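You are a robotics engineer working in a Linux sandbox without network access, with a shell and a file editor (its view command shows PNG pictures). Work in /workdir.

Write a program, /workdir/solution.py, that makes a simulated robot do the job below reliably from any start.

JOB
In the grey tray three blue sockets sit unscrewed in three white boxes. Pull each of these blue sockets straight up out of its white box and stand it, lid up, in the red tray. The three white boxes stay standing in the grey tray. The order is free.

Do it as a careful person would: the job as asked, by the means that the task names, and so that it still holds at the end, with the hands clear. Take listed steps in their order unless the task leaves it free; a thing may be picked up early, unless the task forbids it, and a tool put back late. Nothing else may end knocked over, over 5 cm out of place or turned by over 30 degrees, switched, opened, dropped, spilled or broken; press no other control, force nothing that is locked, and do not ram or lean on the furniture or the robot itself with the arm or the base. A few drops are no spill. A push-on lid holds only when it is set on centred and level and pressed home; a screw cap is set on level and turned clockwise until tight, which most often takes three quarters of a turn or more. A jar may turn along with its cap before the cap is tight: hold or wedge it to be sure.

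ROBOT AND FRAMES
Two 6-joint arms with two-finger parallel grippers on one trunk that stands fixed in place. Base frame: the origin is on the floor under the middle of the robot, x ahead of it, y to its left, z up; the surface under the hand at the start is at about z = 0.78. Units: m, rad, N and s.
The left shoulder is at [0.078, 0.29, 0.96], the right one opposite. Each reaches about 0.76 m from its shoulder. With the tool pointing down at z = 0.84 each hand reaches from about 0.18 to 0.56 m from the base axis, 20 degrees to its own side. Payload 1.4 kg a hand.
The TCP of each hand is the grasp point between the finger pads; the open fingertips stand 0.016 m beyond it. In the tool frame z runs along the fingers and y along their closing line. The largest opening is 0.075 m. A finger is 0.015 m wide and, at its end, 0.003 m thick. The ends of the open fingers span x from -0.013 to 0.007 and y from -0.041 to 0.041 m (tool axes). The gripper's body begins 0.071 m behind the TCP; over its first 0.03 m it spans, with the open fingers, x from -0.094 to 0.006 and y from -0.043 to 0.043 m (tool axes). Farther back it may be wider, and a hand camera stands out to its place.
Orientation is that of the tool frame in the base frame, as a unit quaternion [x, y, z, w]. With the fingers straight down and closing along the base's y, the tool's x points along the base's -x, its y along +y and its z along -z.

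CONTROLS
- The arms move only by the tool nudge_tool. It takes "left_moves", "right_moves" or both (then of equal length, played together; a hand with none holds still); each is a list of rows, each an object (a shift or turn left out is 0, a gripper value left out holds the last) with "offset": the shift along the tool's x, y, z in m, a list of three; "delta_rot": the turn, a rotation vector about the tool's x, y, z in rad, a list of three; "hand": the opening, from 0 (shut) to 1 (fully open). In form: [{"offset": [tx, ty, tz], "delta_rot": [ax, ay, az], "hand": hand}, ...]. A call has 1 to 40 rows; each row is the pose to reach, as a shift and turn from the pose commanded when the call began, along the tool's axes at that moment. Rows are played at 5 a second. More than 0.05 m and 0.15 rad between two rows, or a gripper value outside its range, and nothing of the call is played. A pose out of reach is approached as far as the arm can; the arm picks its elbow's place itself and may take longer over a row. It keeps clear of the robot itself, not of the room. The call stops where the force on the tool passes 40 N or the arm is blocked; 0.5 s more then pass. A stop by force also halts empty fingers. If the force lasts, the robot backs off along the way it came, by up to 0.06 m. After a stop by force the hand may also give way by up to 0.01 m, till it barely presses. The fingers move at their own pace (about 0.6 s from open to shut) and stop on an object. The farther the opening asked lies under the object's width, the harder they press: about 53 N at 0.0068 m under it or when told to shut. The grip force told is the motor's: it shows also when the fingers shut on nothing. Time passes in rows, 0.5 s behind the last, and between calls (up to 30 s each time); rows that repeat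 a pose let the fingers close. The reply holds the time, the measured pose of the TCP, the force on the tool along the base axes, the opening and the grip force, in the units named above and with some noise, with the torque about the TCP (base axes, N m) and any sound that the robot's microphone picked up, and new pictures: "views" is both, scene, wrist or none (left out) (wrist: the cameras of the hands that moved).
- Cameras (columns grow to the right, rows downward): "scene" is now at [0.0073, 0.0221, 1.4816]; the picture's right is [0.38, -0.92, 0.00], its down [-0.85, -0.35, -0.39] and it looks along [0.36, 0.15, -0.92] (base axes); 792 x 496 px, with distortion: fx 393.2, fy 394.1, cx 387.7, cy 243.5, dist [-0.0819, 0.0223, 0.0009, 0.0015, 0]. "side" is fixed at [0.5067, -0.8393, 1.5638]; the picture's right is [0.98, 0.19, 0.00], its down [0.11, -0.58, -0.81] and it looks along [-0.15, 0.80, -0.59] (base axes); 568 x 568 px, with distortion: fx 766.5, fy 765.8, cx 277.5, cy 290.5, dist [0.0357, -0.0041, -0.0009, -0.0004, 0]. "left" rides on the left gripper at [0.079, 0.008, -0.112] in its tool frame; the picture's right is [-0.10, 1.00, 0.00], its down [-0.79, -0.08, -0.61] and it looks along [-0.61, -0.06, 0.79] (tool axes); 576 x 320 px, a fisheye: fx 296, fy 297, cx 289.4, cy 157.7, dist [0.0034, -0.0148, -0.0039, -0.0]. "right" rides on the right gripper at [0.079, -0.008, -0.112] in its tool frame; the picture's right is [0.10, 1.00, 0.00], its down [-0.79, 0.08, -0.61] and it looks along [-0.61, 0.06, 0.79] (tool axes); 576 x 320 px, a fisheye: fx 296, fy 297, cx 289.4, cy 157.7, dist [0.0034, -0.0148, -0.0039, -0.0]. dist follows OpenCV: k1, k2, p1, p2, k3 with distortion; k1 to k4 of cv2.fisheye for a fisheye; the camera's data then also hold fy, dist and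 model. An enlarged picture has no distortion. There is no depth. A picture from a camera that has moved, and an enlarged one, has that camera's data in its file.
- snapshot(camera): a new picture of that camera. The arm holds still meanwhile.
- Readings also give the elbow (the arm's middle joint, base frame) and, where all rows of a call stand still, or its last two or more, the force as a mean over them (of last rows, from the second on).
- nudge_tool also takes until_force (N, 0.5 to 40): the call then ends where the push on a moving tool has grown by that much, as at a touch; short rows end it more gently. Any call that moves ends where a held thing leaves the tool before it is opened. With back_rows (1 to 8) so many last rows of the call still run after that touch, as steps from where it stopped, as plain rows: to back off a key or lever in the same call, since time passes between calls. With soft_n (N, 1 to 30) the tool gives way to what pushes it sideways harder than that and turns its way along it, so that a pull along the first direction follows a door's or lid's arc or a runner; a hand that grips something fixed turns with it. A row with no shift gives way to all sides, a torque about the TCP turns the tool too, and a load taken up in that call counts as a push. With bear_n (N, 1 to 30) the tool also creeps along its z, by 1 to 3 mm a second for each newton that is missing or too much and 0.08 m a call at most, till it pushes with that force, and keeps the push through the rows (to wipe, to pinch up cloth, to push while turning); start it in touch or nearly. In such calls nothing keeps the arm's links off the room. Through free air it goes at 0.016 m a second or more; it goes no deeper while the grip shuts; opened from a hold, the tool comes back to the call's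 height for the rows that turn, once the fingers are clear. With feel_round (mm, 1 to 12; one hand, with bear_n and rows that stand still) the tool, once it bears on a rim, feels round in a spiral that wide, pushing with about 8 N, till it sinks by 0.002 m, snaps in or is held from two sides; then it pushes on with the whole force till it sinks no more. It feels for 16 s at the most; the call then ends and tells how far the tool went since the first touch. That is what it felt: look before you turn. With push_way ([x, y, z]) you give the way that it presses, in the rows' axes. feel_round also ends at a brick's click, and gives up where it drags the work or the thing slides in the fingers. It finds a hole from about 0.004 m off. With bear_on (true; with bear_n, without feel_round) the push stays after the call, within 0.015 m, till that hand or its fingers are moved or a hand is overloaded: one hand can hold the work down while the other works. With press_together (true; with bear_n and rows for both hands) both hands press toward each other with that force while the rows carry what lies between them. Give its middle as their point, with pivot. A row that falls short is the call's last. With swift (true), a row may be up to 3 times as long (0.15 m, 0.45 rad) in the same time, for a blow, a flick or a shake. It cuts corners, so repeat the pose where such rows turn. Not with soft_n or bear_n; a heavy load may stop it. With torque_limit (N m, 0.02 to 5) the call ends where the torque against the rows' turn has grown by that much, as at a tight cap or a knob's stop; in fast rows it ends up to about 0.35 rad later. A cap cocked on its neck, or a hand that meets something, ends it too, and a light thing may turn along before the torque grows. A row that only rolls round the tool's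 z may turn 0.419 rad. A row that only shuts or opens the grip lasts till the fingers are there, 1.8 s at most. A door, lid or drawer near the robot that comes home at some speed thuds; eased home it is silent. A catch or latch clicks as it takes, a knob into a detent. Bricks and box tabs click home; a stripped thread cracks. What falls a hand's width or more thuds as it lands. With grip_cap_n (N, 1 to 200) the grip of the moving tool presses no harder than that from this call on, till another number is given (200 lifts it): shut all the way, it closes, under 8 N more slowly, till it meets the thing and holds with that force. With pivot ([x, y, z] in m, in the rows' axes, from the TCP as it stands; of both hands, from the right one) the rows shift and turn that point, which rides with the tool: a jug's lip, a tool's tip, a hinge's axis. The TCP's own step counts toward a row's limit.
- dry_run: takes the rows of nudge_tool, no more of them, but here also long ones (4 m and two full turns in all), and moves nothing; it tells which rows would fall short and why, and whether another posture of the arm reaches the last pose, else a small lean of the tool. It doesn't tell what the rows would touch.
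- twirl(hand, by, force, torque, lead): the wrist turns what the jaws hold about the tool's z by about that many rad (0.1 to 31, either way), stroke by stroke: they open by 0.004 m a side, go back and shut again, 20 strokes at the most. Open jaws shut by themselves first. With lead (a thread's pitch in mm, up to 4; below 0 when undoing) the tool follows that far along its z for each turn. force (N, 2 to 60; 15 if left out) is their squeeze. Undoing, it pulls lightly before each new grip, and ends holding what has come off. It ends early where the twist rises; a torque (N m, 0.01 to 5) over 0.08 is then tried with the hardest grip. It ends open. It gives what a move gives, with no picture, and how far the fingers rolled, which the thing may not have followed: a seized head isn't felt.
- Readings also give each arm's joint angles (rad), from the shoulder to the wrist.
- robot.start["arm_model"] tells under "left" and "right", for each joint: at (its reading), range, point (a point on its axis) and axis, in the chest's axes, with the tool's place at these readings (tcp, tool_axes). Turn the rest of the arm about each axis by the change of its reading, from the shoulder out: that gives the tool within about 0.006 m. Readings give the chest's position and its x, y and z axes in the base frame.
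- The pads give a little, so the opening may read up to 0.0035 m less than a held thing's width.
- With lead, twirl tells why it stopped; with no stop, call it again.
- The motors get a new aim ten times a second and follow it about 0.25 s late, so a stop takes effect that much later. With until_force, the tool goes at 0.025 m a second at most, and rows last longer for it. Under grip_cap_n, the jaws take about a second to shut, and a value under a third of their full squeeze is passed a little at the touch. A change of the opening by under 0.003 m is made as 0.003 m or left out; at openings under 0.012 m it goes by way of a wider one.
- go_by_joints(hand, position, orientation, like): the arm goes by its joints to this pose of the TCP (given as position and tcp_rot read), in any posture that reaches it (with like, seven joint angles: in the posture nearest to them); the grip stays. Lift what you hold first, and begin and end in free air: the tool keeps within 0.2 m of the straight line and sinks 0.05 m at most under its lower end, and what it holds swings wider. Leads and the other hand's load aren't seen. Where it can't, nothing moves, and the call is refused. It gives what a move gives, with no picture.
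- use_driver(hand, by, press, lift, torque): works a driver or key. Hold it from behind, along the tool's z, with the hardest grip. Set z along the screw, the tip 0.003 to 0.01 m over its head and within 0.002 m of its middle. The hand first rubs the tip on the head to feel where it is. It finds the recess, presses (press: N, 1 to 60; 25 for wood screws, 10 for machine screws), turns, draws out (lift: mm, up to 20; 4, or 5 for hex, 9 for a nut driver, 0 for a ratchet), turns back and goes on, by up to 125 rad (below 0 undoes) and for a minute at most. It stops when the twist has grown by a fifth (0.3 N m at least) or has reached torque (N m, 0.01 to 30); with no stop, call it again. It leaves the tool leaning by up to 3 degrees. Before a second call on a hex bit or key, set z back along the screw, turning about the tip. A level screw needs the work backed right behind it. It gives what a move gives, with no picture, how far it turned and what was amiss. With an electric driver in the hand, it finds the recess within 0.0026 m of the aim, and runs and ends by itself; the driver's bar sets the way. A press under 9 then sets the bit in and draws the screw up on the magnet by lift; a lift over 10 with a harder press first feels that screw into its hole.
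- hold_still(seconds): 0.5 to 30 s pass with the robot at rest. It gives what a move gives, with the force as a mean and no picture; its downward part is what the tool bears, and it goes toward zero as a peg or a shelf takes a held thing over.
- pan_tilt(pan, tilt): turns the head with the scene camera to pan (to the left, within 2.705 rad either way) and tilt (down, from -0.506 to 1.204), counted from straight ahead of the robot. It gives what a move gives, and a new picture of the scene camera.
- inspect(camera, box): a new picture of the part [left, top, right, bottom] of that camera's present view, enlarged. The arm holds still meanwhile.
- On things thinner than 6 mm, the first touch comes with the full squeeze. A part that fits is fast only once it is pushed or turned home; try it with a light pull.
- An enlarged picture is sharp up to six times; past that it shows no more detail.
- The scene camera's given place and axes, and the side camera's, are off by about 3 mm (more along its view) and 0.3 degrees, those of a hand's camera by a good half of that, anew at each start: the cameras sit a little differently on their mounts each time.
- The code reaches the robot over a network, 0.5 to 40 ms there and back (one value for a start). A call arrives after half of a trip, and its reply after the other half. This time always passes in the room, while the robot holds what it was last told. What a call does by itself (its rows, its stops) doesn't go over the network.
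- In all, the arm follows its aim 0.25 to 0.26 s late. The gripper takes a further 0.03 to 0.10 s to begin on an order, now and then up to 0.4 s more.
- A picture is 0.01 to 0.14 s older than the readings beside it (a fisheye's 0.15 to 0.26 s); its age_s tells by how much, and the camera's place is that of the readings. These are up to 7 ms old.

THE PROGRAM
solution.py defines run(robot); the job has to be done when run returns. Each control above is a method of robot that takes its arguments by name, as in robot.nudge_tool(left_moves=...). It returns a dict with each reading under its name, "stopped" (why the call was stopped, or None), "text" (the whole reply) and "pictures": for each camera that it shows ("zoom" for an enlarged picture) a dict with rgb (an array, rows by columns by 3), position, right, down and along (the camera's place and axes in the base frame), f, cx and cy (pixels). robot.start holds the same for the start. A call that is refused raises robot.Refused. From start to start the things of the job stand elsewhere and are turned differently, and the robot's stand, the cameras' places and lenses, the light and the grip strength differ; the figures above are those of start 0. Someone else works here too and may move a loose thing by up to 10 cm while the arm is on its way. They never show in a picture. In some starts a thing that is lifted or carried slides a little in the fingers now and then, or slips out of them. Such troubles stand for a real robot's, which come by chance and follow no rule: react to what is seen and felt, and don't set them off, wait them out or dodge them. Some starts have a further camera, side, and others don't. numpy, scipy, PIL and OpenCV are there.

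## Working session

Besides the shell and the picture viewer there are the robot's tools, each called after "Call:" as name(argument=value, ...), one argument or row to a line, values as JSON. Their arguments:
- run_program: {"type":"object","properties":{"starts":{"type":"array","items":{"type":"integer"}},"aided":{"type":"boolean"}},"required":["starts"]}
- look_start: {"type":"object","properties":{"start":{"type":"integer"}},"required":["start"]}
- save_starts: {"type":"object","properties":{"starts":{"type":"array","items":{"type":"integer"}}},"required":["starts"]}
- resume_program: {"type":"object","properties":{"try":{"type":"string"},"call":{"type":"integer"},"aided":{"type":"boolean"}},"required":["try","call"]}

Start 0 reads:
time: 0.0
left_position: [0.3, 0.148, 0.9668]
left_tcp_rot: [0.002, 1.0, 0.001, 0.004]
left_wrist_force: [-0.6, 0.2, 0.0]
left_wrist_torque: [0.01, -0.04, 0.02]
left_opening: 0.075
left_grip_force: 0.1
left_joint angles: [0.494, 0.187, 0.0, 1.672, 1.278, 1.576, 0.492]
left_elbow: [0.1211, 0.2669, 1.219]
right_position: [0.2651, -0.0664, 0.9665]
right_tcp_rot: [-0.001, 1.0, 0.0, 0.002]
right_wrist_force: [-0.1, 0.4, -0.3]
right_wrist_torque: [0.02, 0.01, -0.03]
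right_opening: 0.075
right_grip_force: 0.0
right_joint angles: [0.754, 0.264, 0.0, 1.578, 1.297, 1.573, 0.754]
right_elbow: [0.125, -0.239, 1.2151]
chest position: [0.0001, 0.0001, 0.96]
chest axes: [[1.0, 0.0, 0.0], [0.0, 1.0, 0.0], [0.0, 0.0, 1.0]]
head pan, tilt: [0.393, 1.176]
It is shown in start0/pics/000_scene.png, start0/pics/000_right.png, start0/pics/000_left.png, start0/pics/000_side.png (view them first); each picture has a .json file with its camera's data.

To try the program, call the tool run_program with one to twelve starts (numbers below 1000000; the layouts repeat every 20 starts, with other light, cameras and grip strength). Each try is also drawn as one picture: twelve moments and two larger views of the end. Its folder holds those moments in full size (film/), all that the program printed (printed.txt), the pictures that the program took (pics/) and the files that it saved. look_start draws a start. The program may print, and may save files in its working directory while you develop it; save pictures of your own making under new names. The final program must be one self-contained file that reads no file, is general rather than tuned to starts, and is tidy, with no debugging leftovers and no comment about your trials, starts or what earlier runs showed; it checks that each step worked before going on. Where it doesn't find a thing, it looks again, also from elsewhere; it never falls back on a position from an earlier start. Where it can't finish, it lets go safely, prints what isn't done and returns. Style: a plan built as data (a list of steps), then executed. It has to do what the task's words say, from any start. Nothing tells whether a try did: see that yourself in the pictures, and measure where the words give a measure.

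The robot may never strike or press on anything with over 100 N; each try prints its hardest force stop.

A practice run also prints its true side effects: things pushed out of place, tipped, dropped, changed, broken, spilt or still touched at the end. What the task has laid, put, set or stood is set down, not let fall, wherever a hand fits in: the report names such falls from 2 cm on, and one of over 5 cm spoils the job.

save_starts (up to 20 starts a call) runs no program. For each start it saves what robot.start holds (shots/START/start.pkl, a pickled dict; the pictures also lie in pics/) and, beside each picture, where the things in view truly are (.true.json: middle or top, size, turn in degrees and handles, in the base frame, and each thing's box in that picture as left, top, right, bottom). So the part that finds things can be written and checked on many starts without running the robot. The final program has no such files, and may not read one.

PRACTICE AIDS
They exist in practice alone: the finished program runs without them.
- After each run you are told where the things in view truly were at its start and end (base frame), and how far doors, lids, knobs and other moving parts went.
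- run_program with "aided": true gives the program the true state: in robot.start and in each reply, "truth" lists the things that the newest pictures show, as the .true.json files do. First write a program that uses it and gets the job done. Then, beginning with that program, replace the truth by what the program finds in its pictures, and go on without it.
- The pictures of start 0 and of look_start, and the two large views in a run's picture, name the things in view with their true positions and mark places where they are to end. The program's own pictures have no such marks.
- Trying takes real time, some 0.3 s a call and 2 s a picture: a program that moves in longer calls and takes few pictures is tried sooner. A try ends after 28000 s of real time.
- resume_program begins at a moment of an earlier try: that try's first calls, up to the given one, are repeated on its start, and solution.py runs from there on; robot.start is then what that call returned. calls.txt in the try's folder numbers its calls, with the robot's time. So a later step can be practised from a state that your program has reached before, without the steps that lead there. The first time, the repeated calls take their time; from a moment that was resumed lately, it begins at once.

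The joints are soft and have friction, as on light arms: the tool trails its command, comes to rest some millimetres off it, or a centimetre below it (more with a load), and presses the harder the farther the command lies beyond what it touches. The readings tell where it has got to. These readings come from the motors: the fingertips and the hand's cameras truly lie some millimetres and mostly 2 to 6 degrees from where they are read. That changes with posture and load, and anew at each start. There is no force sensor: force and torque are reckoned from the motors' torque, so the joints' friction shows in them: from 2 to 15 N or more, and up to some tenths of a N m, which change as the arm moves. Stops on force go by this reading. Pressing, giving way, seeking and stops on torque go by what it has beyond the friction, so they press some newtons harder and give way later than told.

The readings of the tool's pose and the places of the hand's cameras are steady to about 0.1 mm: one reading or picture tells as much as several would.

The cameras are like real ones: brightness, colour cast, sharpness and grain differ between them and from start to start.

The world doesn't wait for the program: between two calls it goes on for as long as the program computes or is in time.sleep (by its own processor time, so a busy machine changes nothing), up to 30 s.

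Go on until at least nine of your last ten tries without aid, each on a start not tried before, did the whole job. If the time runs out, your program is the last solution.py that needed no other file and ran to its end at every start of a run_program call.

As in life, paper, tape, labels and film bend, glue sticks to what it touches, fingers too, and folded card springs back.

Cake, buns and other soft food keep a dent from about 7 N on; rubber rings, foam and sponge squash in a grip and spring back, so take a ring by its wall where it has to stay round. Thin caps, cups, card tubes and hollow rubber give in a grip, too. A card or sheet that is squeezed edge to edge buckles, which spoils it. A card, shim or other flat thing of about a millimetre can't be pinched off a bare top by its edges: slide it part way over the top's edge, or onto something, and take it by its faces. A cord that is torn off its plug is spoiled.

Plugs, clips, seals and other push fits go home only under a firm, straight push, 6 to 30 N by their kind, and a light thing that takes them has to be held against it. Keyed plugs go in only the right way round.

```bash
cd /workdir; ls -laR . | head -50; cat start0/pics/*.json; nproc; python3 -c "import cv2, scipy, numpy; print(cv2.__version__, scipy.__version__, numpy.__version__)"
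```

```text
.:
total 16
drwxr-xr-x  4 agent agent 4096 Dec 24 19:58 .
drwxr-xr-x 22 root  root  4096 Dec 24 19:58 ..
drwxr-xr-x  2 agent agent 4096 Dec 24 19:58 pics
drwxr-xr-x  3 agent agent 4096 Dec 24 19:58 start0

./pics:
total 8
drwxr-xr-x 2 agent agent 4096 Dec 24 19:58 .
drwxr-xr-x 4 agent agent 4096 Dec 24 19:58 ..

./start0:
total 12
drwxr-xr-x 3 agent agent 4096 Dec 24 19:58 .
drwxr-xr-x 4 agent agent 4096 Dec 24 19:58 ..
drwxr-xr-x 2 agent agent 4096 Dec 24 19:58 pics

./start0/pics:
total 1468
drwxr-xr-x 2 agent agent   4096 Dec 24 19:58 .
drwxr-xr-x 3 agent agent   4096 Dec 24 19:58 ..
-rw-r--r-- 1 agent agent    274 Jan  1  1970 000_left.json
-rw-r--r-- 1 agent agent 238917 Jan  1  1970 000_left.png
-rw-r--r-- 1 agent agent    271 Jan  1  1970 000_right.json
-rw-r--r-- 1 agent agent 284327 Jan  1  1970 000_right.png
-rw-r--r-- 1 agent agent    276 Jan  1  1970 000_scene.json
-rw-r--r-- 1 agent agent 564858 Jan  1  1970 000_scene.png
-rw-r--r-- 1 agent agent    278 Jan  1  1970 000_side.json
-rw-r--r-- 1 agent agent 383817 Jan  1  1970 000_side.png
{"position": [0.2202, 0.1552, 1.0782], "right": [0.1019, 0.9948, 0.0035], "down": [0.7822, -0.0823, 0.6176], "along": [0.6146, -0.0603, -0.7865], "f": 296.0, "cx": 289.4, "cy": 157.7, "fy": 297.0, "dist": [0.0034, -0.0148, -0.0039, -0.0], "model": "fisheye", "age_s": 0.171}{"position": [0.1856, -0.0734, 1.0793], "right": [-0.097, 0.9953, 0.0006], "down": [0.7854, 0.0762, 0.6143], "along": [0.6113, 0.06, -0.7891], "f": 296.0, "cx": 289.4, "cy": 157.7, "fy": 297.0, "dist": [0.0034, -0.0148, -0.0039, -0.0], "model": "fisheye", "age_s": 0.241}{"position": [0.0073, 0.0221, 1.4816], "right": [0.3834, -0.9236, 0.0], "down": [-0.8524, -0.3538, -0.3851], "along": [0.3556, 0.1476, -0.9229], "f": 393.2, "cx": 387.7, "cy": 243.5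, "fy": 394.1, "dist": [-0.0819, 0.0223, 0.0009, 0.0015, 0], "model": "radial", "age_s": 0.038}{"position": [0.5067, -0.8393, 1.5638], "right": [0.9822, 0.1879, 0.0], "down": [0.1101, -0.5752, -0.8106], "along": [-0.1523, 0.7961, -0.5856], "f": 766.5, "cx": 277.5, "cy": 290.5, "fy": 765.8, "dist": [0.0357, -0.0041, -0.0009, -0.0004, 0], "model": "radial", "age_s": 0.062}2
4.12.0 1.16.1 2.3.5
```

View /workdir/start0/pics/000_scene.png

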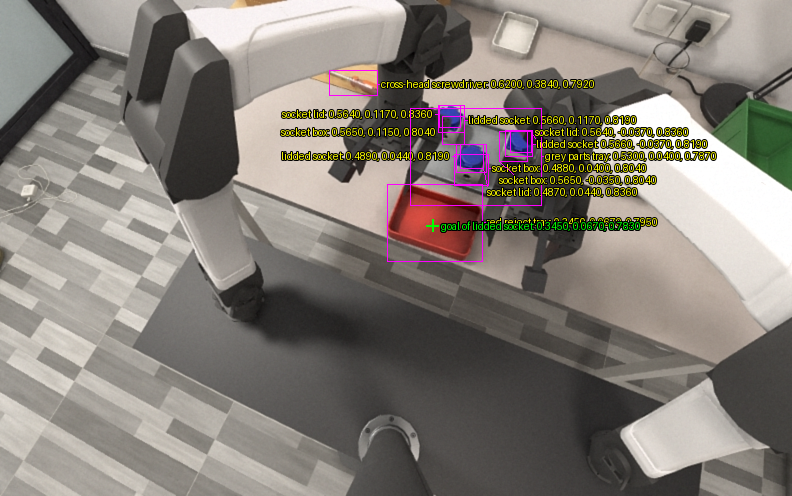

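View /workdir/start0/pics/000_right.png

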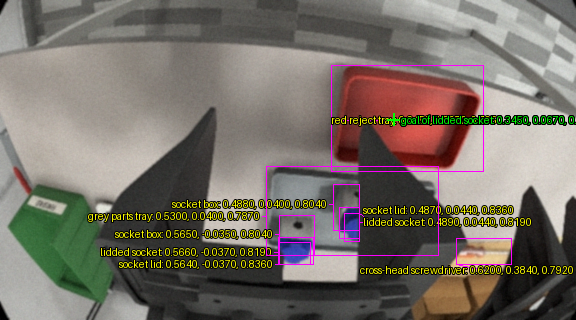

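View /workdir/start0/pics/000_left.png

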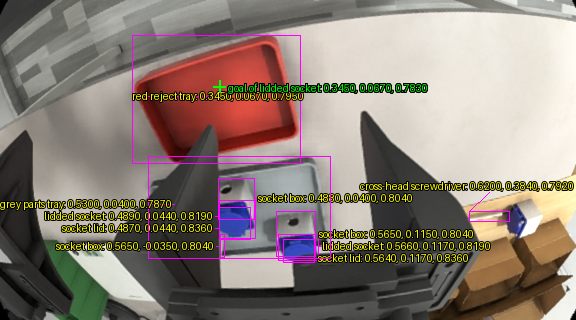

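View /workdir/start0/pics/000_side.png

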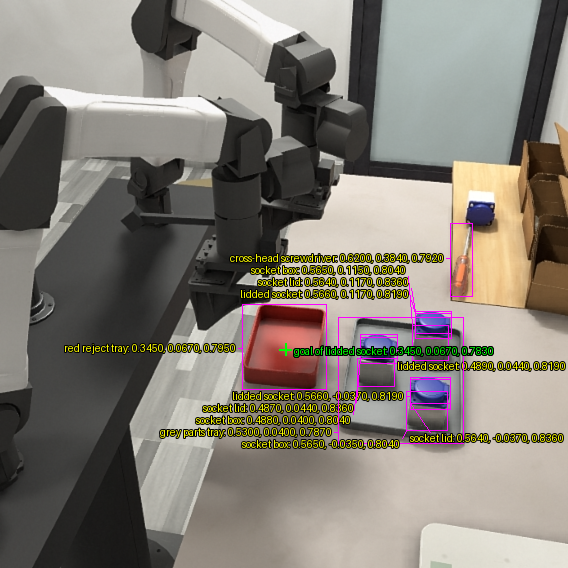

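Call:
save_starts(
  starts=[0,1,2,3,4,5,6,7,8,9,10,11,12,13,14,15,16,17,18,19],
)

```text
shots/0: start.pkl, pics/000_scene.true.json, pics/000_right.true.json, pics/000_left.true.json, pics/000_side.true.json
shots/1: start.pkl, pics/000_scene.true.json, pics/000_right.true.json, pics/000_left.true.json, pics/000_side.true.json
shots/2: start.pkl, pics/000_scene.true.json, pics/000_right.true.json, pics/000_left.true.json, pics/000_side.true.json
shots/3: start.pkl, pics/000_scene.true.json, pics/000_right.true.json, pics/000_left.true.json, pics/000_side.true.json
shots/4: start.pkl, pics/000_scene.true.json, pics/000_right.true.json, pics/000_left.true.json, pics/000_side.true.json
shots/5: start.pkl, pics/000_scene.true.json, pics/000_right.true.json, pics/000_left.true.json, pics/000_side.true.json
shots/6: start.pkl, pics/000_scene.true.json, pics/000_right.true.json, pics/000_left.true.json, pics/000_side.true.json
shots/7: start.pkl, pics/000_scene.true.json, pics/000_right.true.json, pics/000_left.true.json, pics/000_side.true.json
shots/8: start.pkl, pics/000_scene.true.json, pics/000_right.true.json, pics/000_left.true.json, pics/000_side.true.json
shots/9: start.pkl, pics/000_scene.true.json, pics/000_right.true.json, pics/000_left.true.json, pics/000_side.true.json
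shots/10: start.pkl, pics/000_scene.true.json, pics/000_right.true.json, pics/000_left.true.json, pics/000_side.true.json
shots/11: start.pkl, pics/000_scene.true.json, pics/000_right.true.json, pics/000_left.true.json, pics/000_side.true.json
shots/12: start.pkl, pics/000_scene.true.json, pics/000_right.true.json, pics/000_left.true.json, pics/000_side.true.json
shots/13: start.pkl, pics/000_scene.true.json, pics/000_right.true.json, pics/000_left.true.json, pics/000_side.true.json
shots/14: start.pkl, pics/000_scene.true.json, pics/000_right.true.json, pics/000_left.true.json, pics/000_side.true.json
shots/15: start.pkl, pics/000_scene.true.json, pics/000_right.true.json, pics/000_left.true.json, pics/000_side.true.json
shots/16: start.pkl, pics/000_scene.true.json, pics/000_right.true.json, pics/000_left.true.json, pics/000_side.true.json
shots/17: start.pkl, pics/000_scene.true.json, pics/000_right.true.json, pics/000_left.true.json, pics/000_side.true.json
shots/18: start.pkl, pics/000_scene.true.json, pics/000_right.true.json, pics/000_left.true.json, pics/000_side.true.json
shots/19: start.pkl, pics/000_scene.true.json, pics/000_right.true.json, pics/000_left.true.json, pics/000_side.true.json
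```

```bash
cd /workdir; ls shots/0 shots/0/pics; cat shots/0/pics/000_scene.true.json; echo; python3 -c "
import pickle
d=pickle.load(open('shots/0/start.pkl','rb'))
for k,v in d.items():
    if k=='pictures':
        for c,p in v.items(): print(c,{a:(b.shape if a=='rgb' else b) for a,b in p.items()})
    else: print(k,':',v)
"
```

```text
shots/0:
pics
start.pkl

shots/0/pics:
000_left.json
000_left.png
000_left.true.json
000_right.json
000_right.png
000_right.true.json
000_scene.json
000_scene.png
000_scene.true.json
000_side.json
000_side.png
000_side.true.json
{"time_s": 0.0, "things": [{"name": "lidded socket", "centre": [0.489, 0.044, 0.819], "size": [0.05, 0.052, 0.037], "yaw": -90.0, "tilt": 0, "foot_top_z": [0.801, 0.838], "box": [456, 144, 486, 172]}, {"name": "red reject tray", "top": [0.345, 0.067, 0.783], "size": [0.148, 0.098], "yaw": 93.0}, {"name": "lidded socket", "centre": [0.566, -0.037, 0.819], "size": [0.05, 0.052, 0.037], "yaw": -90.0, "tilt": 0, "foot_top_z": [0.801, 0.838], "box": [505, 130, 532, 156]}, {"name": "lidded socket", "centre": [0.566, 0.117, 0.819], "size": [0.05, 0.052, 0.037], "yaw": -90.0, "tilt": 0, "foot_top_z": [0.801, 0.838], "box": [438, 105, 464, 132]}, {"name": "red reject tray", "centre": [0.345, 0.067, 0.795], "size": [0.16, 0.11, 0.03], "yaw": 93.0, "tilt": 0, "foot_top_z": [0.78, 0.81], "box": [387, 184, 482, 261]}, {"name": "socket lid", "centre": [0.487, 0.044, 0.836], "handles": [[0.463, 0.044, 0.835]], "moves": "turns", "axis": [0.0, 1.0, 0.0], "pivot": [0.511, 0.044, 0.835], "now": -0.0, "shut_open": [0.0, 115.0], "box": [460, 144, 483, 168]}, {"name": "socket box", "centre": [0.488, 0.04, 0.804], "size": [0.05, 0.05, 0.042], "yaw": -90.0, "tilt": 0, "foot_top_z": [0.783, 0.825], "box": [454, 154, 488, 185]}, {"name":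 "socket lid", "centre": [0.564, 0.117, 0.836], "handles": [[0.541, 0.117, 0.835]], "moves": "turns", "axis": [0.0, 1.0, 0.0], "pivot": [0.589, 0.117, 0.835], "now": -0.0, "shut_open": [0.0, 115.0], "box": [439, 105, 460, 127]}, {"name": "socket box", "centre": [0.565, 0.115, 0.804], "size": [0.05, 0.05, 0.042], "yaw": -90.0, "tilt": 0, "foot_top_z": [0.783, 0.825], "box": [442, 116, 464, 144]}, {"name": "grey parts tray", "centre": [0.53, 0.04, 0.787], "size": [0.24, 0.17, 0.014], "yaw": -90.0, "tilt": 0, "foot_top_z": [0.78, 0.794], "box": [410, 108, 541, 205]}, {"name": "socket lid", "centre": [0.564, -0.037, 0.836], "handles": [[0.541, -0.037, 0.835]], "moves": "turns", "axis": [0.0, 1.0, 0.0], "pivot": [0.589, -0.037, 0.835], "now": -0.0, "shut_open": [0.0, 115.0], "box": [510, 131, 531, 152]}, {"name": "socket box", "centre": [0.565, -0.035, 0.804], "size": [0.05, 0.05, 0.042], "yaw": -90.0, "tilt": 0, "foot_top_z": [0.783, 0.825], "box": [499, 131, 527, 161]}, {"name": "cross-head screwdriver", "centre": [0.62, 0.384, 0.792], "size": [0.023, 0.027, 0.24], "yaw": -96.0, "tilt": 90, "foot_top_z": [0.78, 0.803], "handles": [[0.612, 0.308, 0.792]], "box": [329, 70, 377, 95]}]}
stopped : None
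text : time: 0.0
left_position: [0.3, 0.148, 0.9668]
left_tcp_rot: [0.002, 1.0, 0.001, 0.004]
left_wrist_force: [-0.6, 0.2, 0.0]
left_wrist_torque: [0.01, -0.04, 0.02]
left_opening: 0.075
left_grip_force: 0.1
left_joint angles: [0.494, 0.187, 0.0, 1.672, 1.278, 1.576, 0.492]
left_elbow: [0.1211, 0.2669, 1.219]
right_position: [0.2651, -0.0664, 0.9665]
right_tcp_rot: [-0.001, 1.0, 0.0, 0.002]
right_wrist_force: [-0.1, 0.4, -0.3]
right_wrist_torque: [0.02, 0.01, -0.03]
right_opening: 0.075
right_grip_force: 0.0
right_joint angles: [0.754, 0.264, 0.0, 1.578, 1.297, 1.573, 0.754]
right_elbow: [0.125, -0.239, 1.2151]
chest position: [0.0001, 0.0001, 0.96]
chest axes: [[1.0, 0.0, 0.0], [0.0, 1.0, 0.0], [0.0, 0.0, 1.0]]
head pan, tilt: [0.393, 1.176]
time : 0.0
left_position : [0.3, 0.148, 0.9668]
left_tcp_rot : [0.002, 1.0, 0.001, 0.004]
left_wrist_force : [-0.6, 0.2, 0.0]
left_wrist_torque : [0.01, -0.04, 0.02]
left_opening : 0.075
left_grip_force : 0.1
left_joint angles : [0.494, 0.187, 0.0, 1.672, 1.278, 1.576, 0.492]
left_elbow : [0.1211, 0.2669, 1.219]
right_position : [0.2651, -0.0664, 0.9665]
right_tcp_rot : [-0.001, 1.0, 0.0, 0.002]
right_wrist_force : [-0.1, 0.4, -0.3]
right_wrist_torque : [0.02, 0.01, -0.03]
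right_opening : 0.075
right_grip_force : 0.0
right_joint angles : [0.754, 0.264, 0.0, 1.578, 1.297, 1.573, 0.754]
right_elbow : [0.125, -0.239, 1.2151]
chest position : [0.0001, 0.0001, 0.96]
chest axes : [[1.0, 0.0, 0.0], [0.0, 1.0, 0.0], [0.0, 0.0, 1.0]]
head pan, tilt : [0.393, 1.176]
scene {'position': array([0.0073, 0.0221, 1.4816]), 'right': array([ 0.3834, -0.9236,  0.    ]), 'down': array([-0.8524, -0.3538, -0.3851]), 'along': array([ 0.3556,  0.1476, -0.9229]), 'f': 393.2, 'cx': 387.7, 'cy': 243.5, 'fy': 394.1, 'dist': array([-0.0819,  0.0223,  0.0009,  0.0015,  0.    ]), 'model': 'radial', 'age_s': 0.038, 'rgb': (496, 792, 3)}
right {'position': array([ 0.1856, -0.0734,  1.0793]), 'right': array([-9.700e-02,  9.953e-01,  6.000e-04]), 'down': array([0.7854, 0.0762, 0.6143]), 'along': array([ 0.6113,  0.06  , -0.7891]), 'f': 296.0, 'cx': 289.4, 'cy': 157.7, 'fy': 297.0, 'dist': array([ 0.0034, -0.0148, -0.0039, -0.    ]), 'model': 'fisheye', 'age_s': 0.241, 'rgb': (320, 576, 3)}
left {'position': array([0.2202, 0.1552, 1.0782]), 'right': array([0.1019, 0.9948, 0.0035]), 'down': array([ 0.7822, -0.0823,  0.6176]), 'along': array([ 0.6146, -0.0603, -0.7865]), 'f': 296.0, 'cx': 289.4, 'cy': 157.7, 'fy': 297.0, 'dist': array([ 0.0034, -0.0148, -0.0039, -0.    ]), 'model': 'fisheye', 'age_s': 0.171, 'rgb': (320, 576, 3)}
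side {'position': array([ 0.5067, -0.8393,  1.5638]), 'right': array([0.9822, 0.1879, 0.    ]), 'down': array([ 0.1101, -0.5752, -0.8106]), 'along': array([-0.1523,  0.7961, -0.5856]), 'f': 766.5, 'cx': 277.5, 'cy': 290.5, 'fy': 765.8, 'dist': array([ 0.0357, -0.0041, -0.0009, -0.0004,  0.    ]), 'model': 'radial', 'age_s': 0.062, 'rgb': (568, 568, 3)}
arm_model : {'left': {'at': [0.49463, 0.1864, 0.0, 1.67203, 1.27723, 1.57656, 0.49148], 'range': [[-2.58309, 3.01942], [-1.53589, 2.05949], [0.0, 0.0], [0.03491, 3.05433], [-1.53589, 1.53589], [0.03491, 3.10669], [-2.05949, 2.05949]], 'point': [[0.06, 0.3, -0.0409], [0.0776, 0.2905, 0.0], [0.0776, 0.2905, 0.0], [0.1206, 0.2673, 0.2594], [0.3424, 0.1477, 0.2475], [0.3776, 0.1287, 0.1737], [0.3431, 0.1476, 0.1382]], 'axis': [[0.0, 0.0, -1.0], [0.4747, 0.8802, 0.0], [0.0, 0.0, 0.0], [0.4747, 0.8802, 0.0], [0.4747, 0.8802, 0.0], [0.8802, -0.4747, 0.006], [-0.008, -0.0022, 1.0]], 'slides': [False, False, False, False, False, False, False], 'tcp': [0.3001, 0.148, 0.0068], 'tool_axes': [[-1.0, 0.0031, -0.008], [0.0031, 1.0, 0.0022], [0.008, 0.0022, -1.0]]}, 'right': {'at': [0.75485, 0.26354, 0.0, 1.57865, 1.29661, 1.57307, 0.75398], 'range': [[-2.58309, 3.01942], [-1.53589, 2.05949], [0.0, 0.0], [0.03491, 3.05433], [-1.53589, 1.53589], [0.03491, 3.10669], [-2.05949, 2.05949]], 'point': [[0.06, -0.3, -0.0409], [0.0746, -0.2863, 0.0], [0.0746, -0.2863, 0.0], [0.1246, -0.2392, 0.2549], [0.3083, -0.0664, 0.247], [0.3372, -0.0392, 0.1732], [0.3086, -0.0663, 0.1377]], 'axis': [[0.0, 0.0, 1.0], [-0.6852, 0.7284, 0.0], [0.0, 0.0, 0.0], [-0.6852, 0.7284, 0.0], [-0.6852, 0.7284, 0.0], [-0.7284, -0.6852, -0.0029], [0.0037, 0.0003, -1.0]], 'slides': [False, False, False, False, False, False, False], 'tcp': [0.2651, -0.0663, 0.0066], 'tool_axes':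 [[-1.0, -0.0009, -0.0037], [-0.0009, 1.0, 0.0003], [0.0037, 0.0003, -1.0]]}}
```

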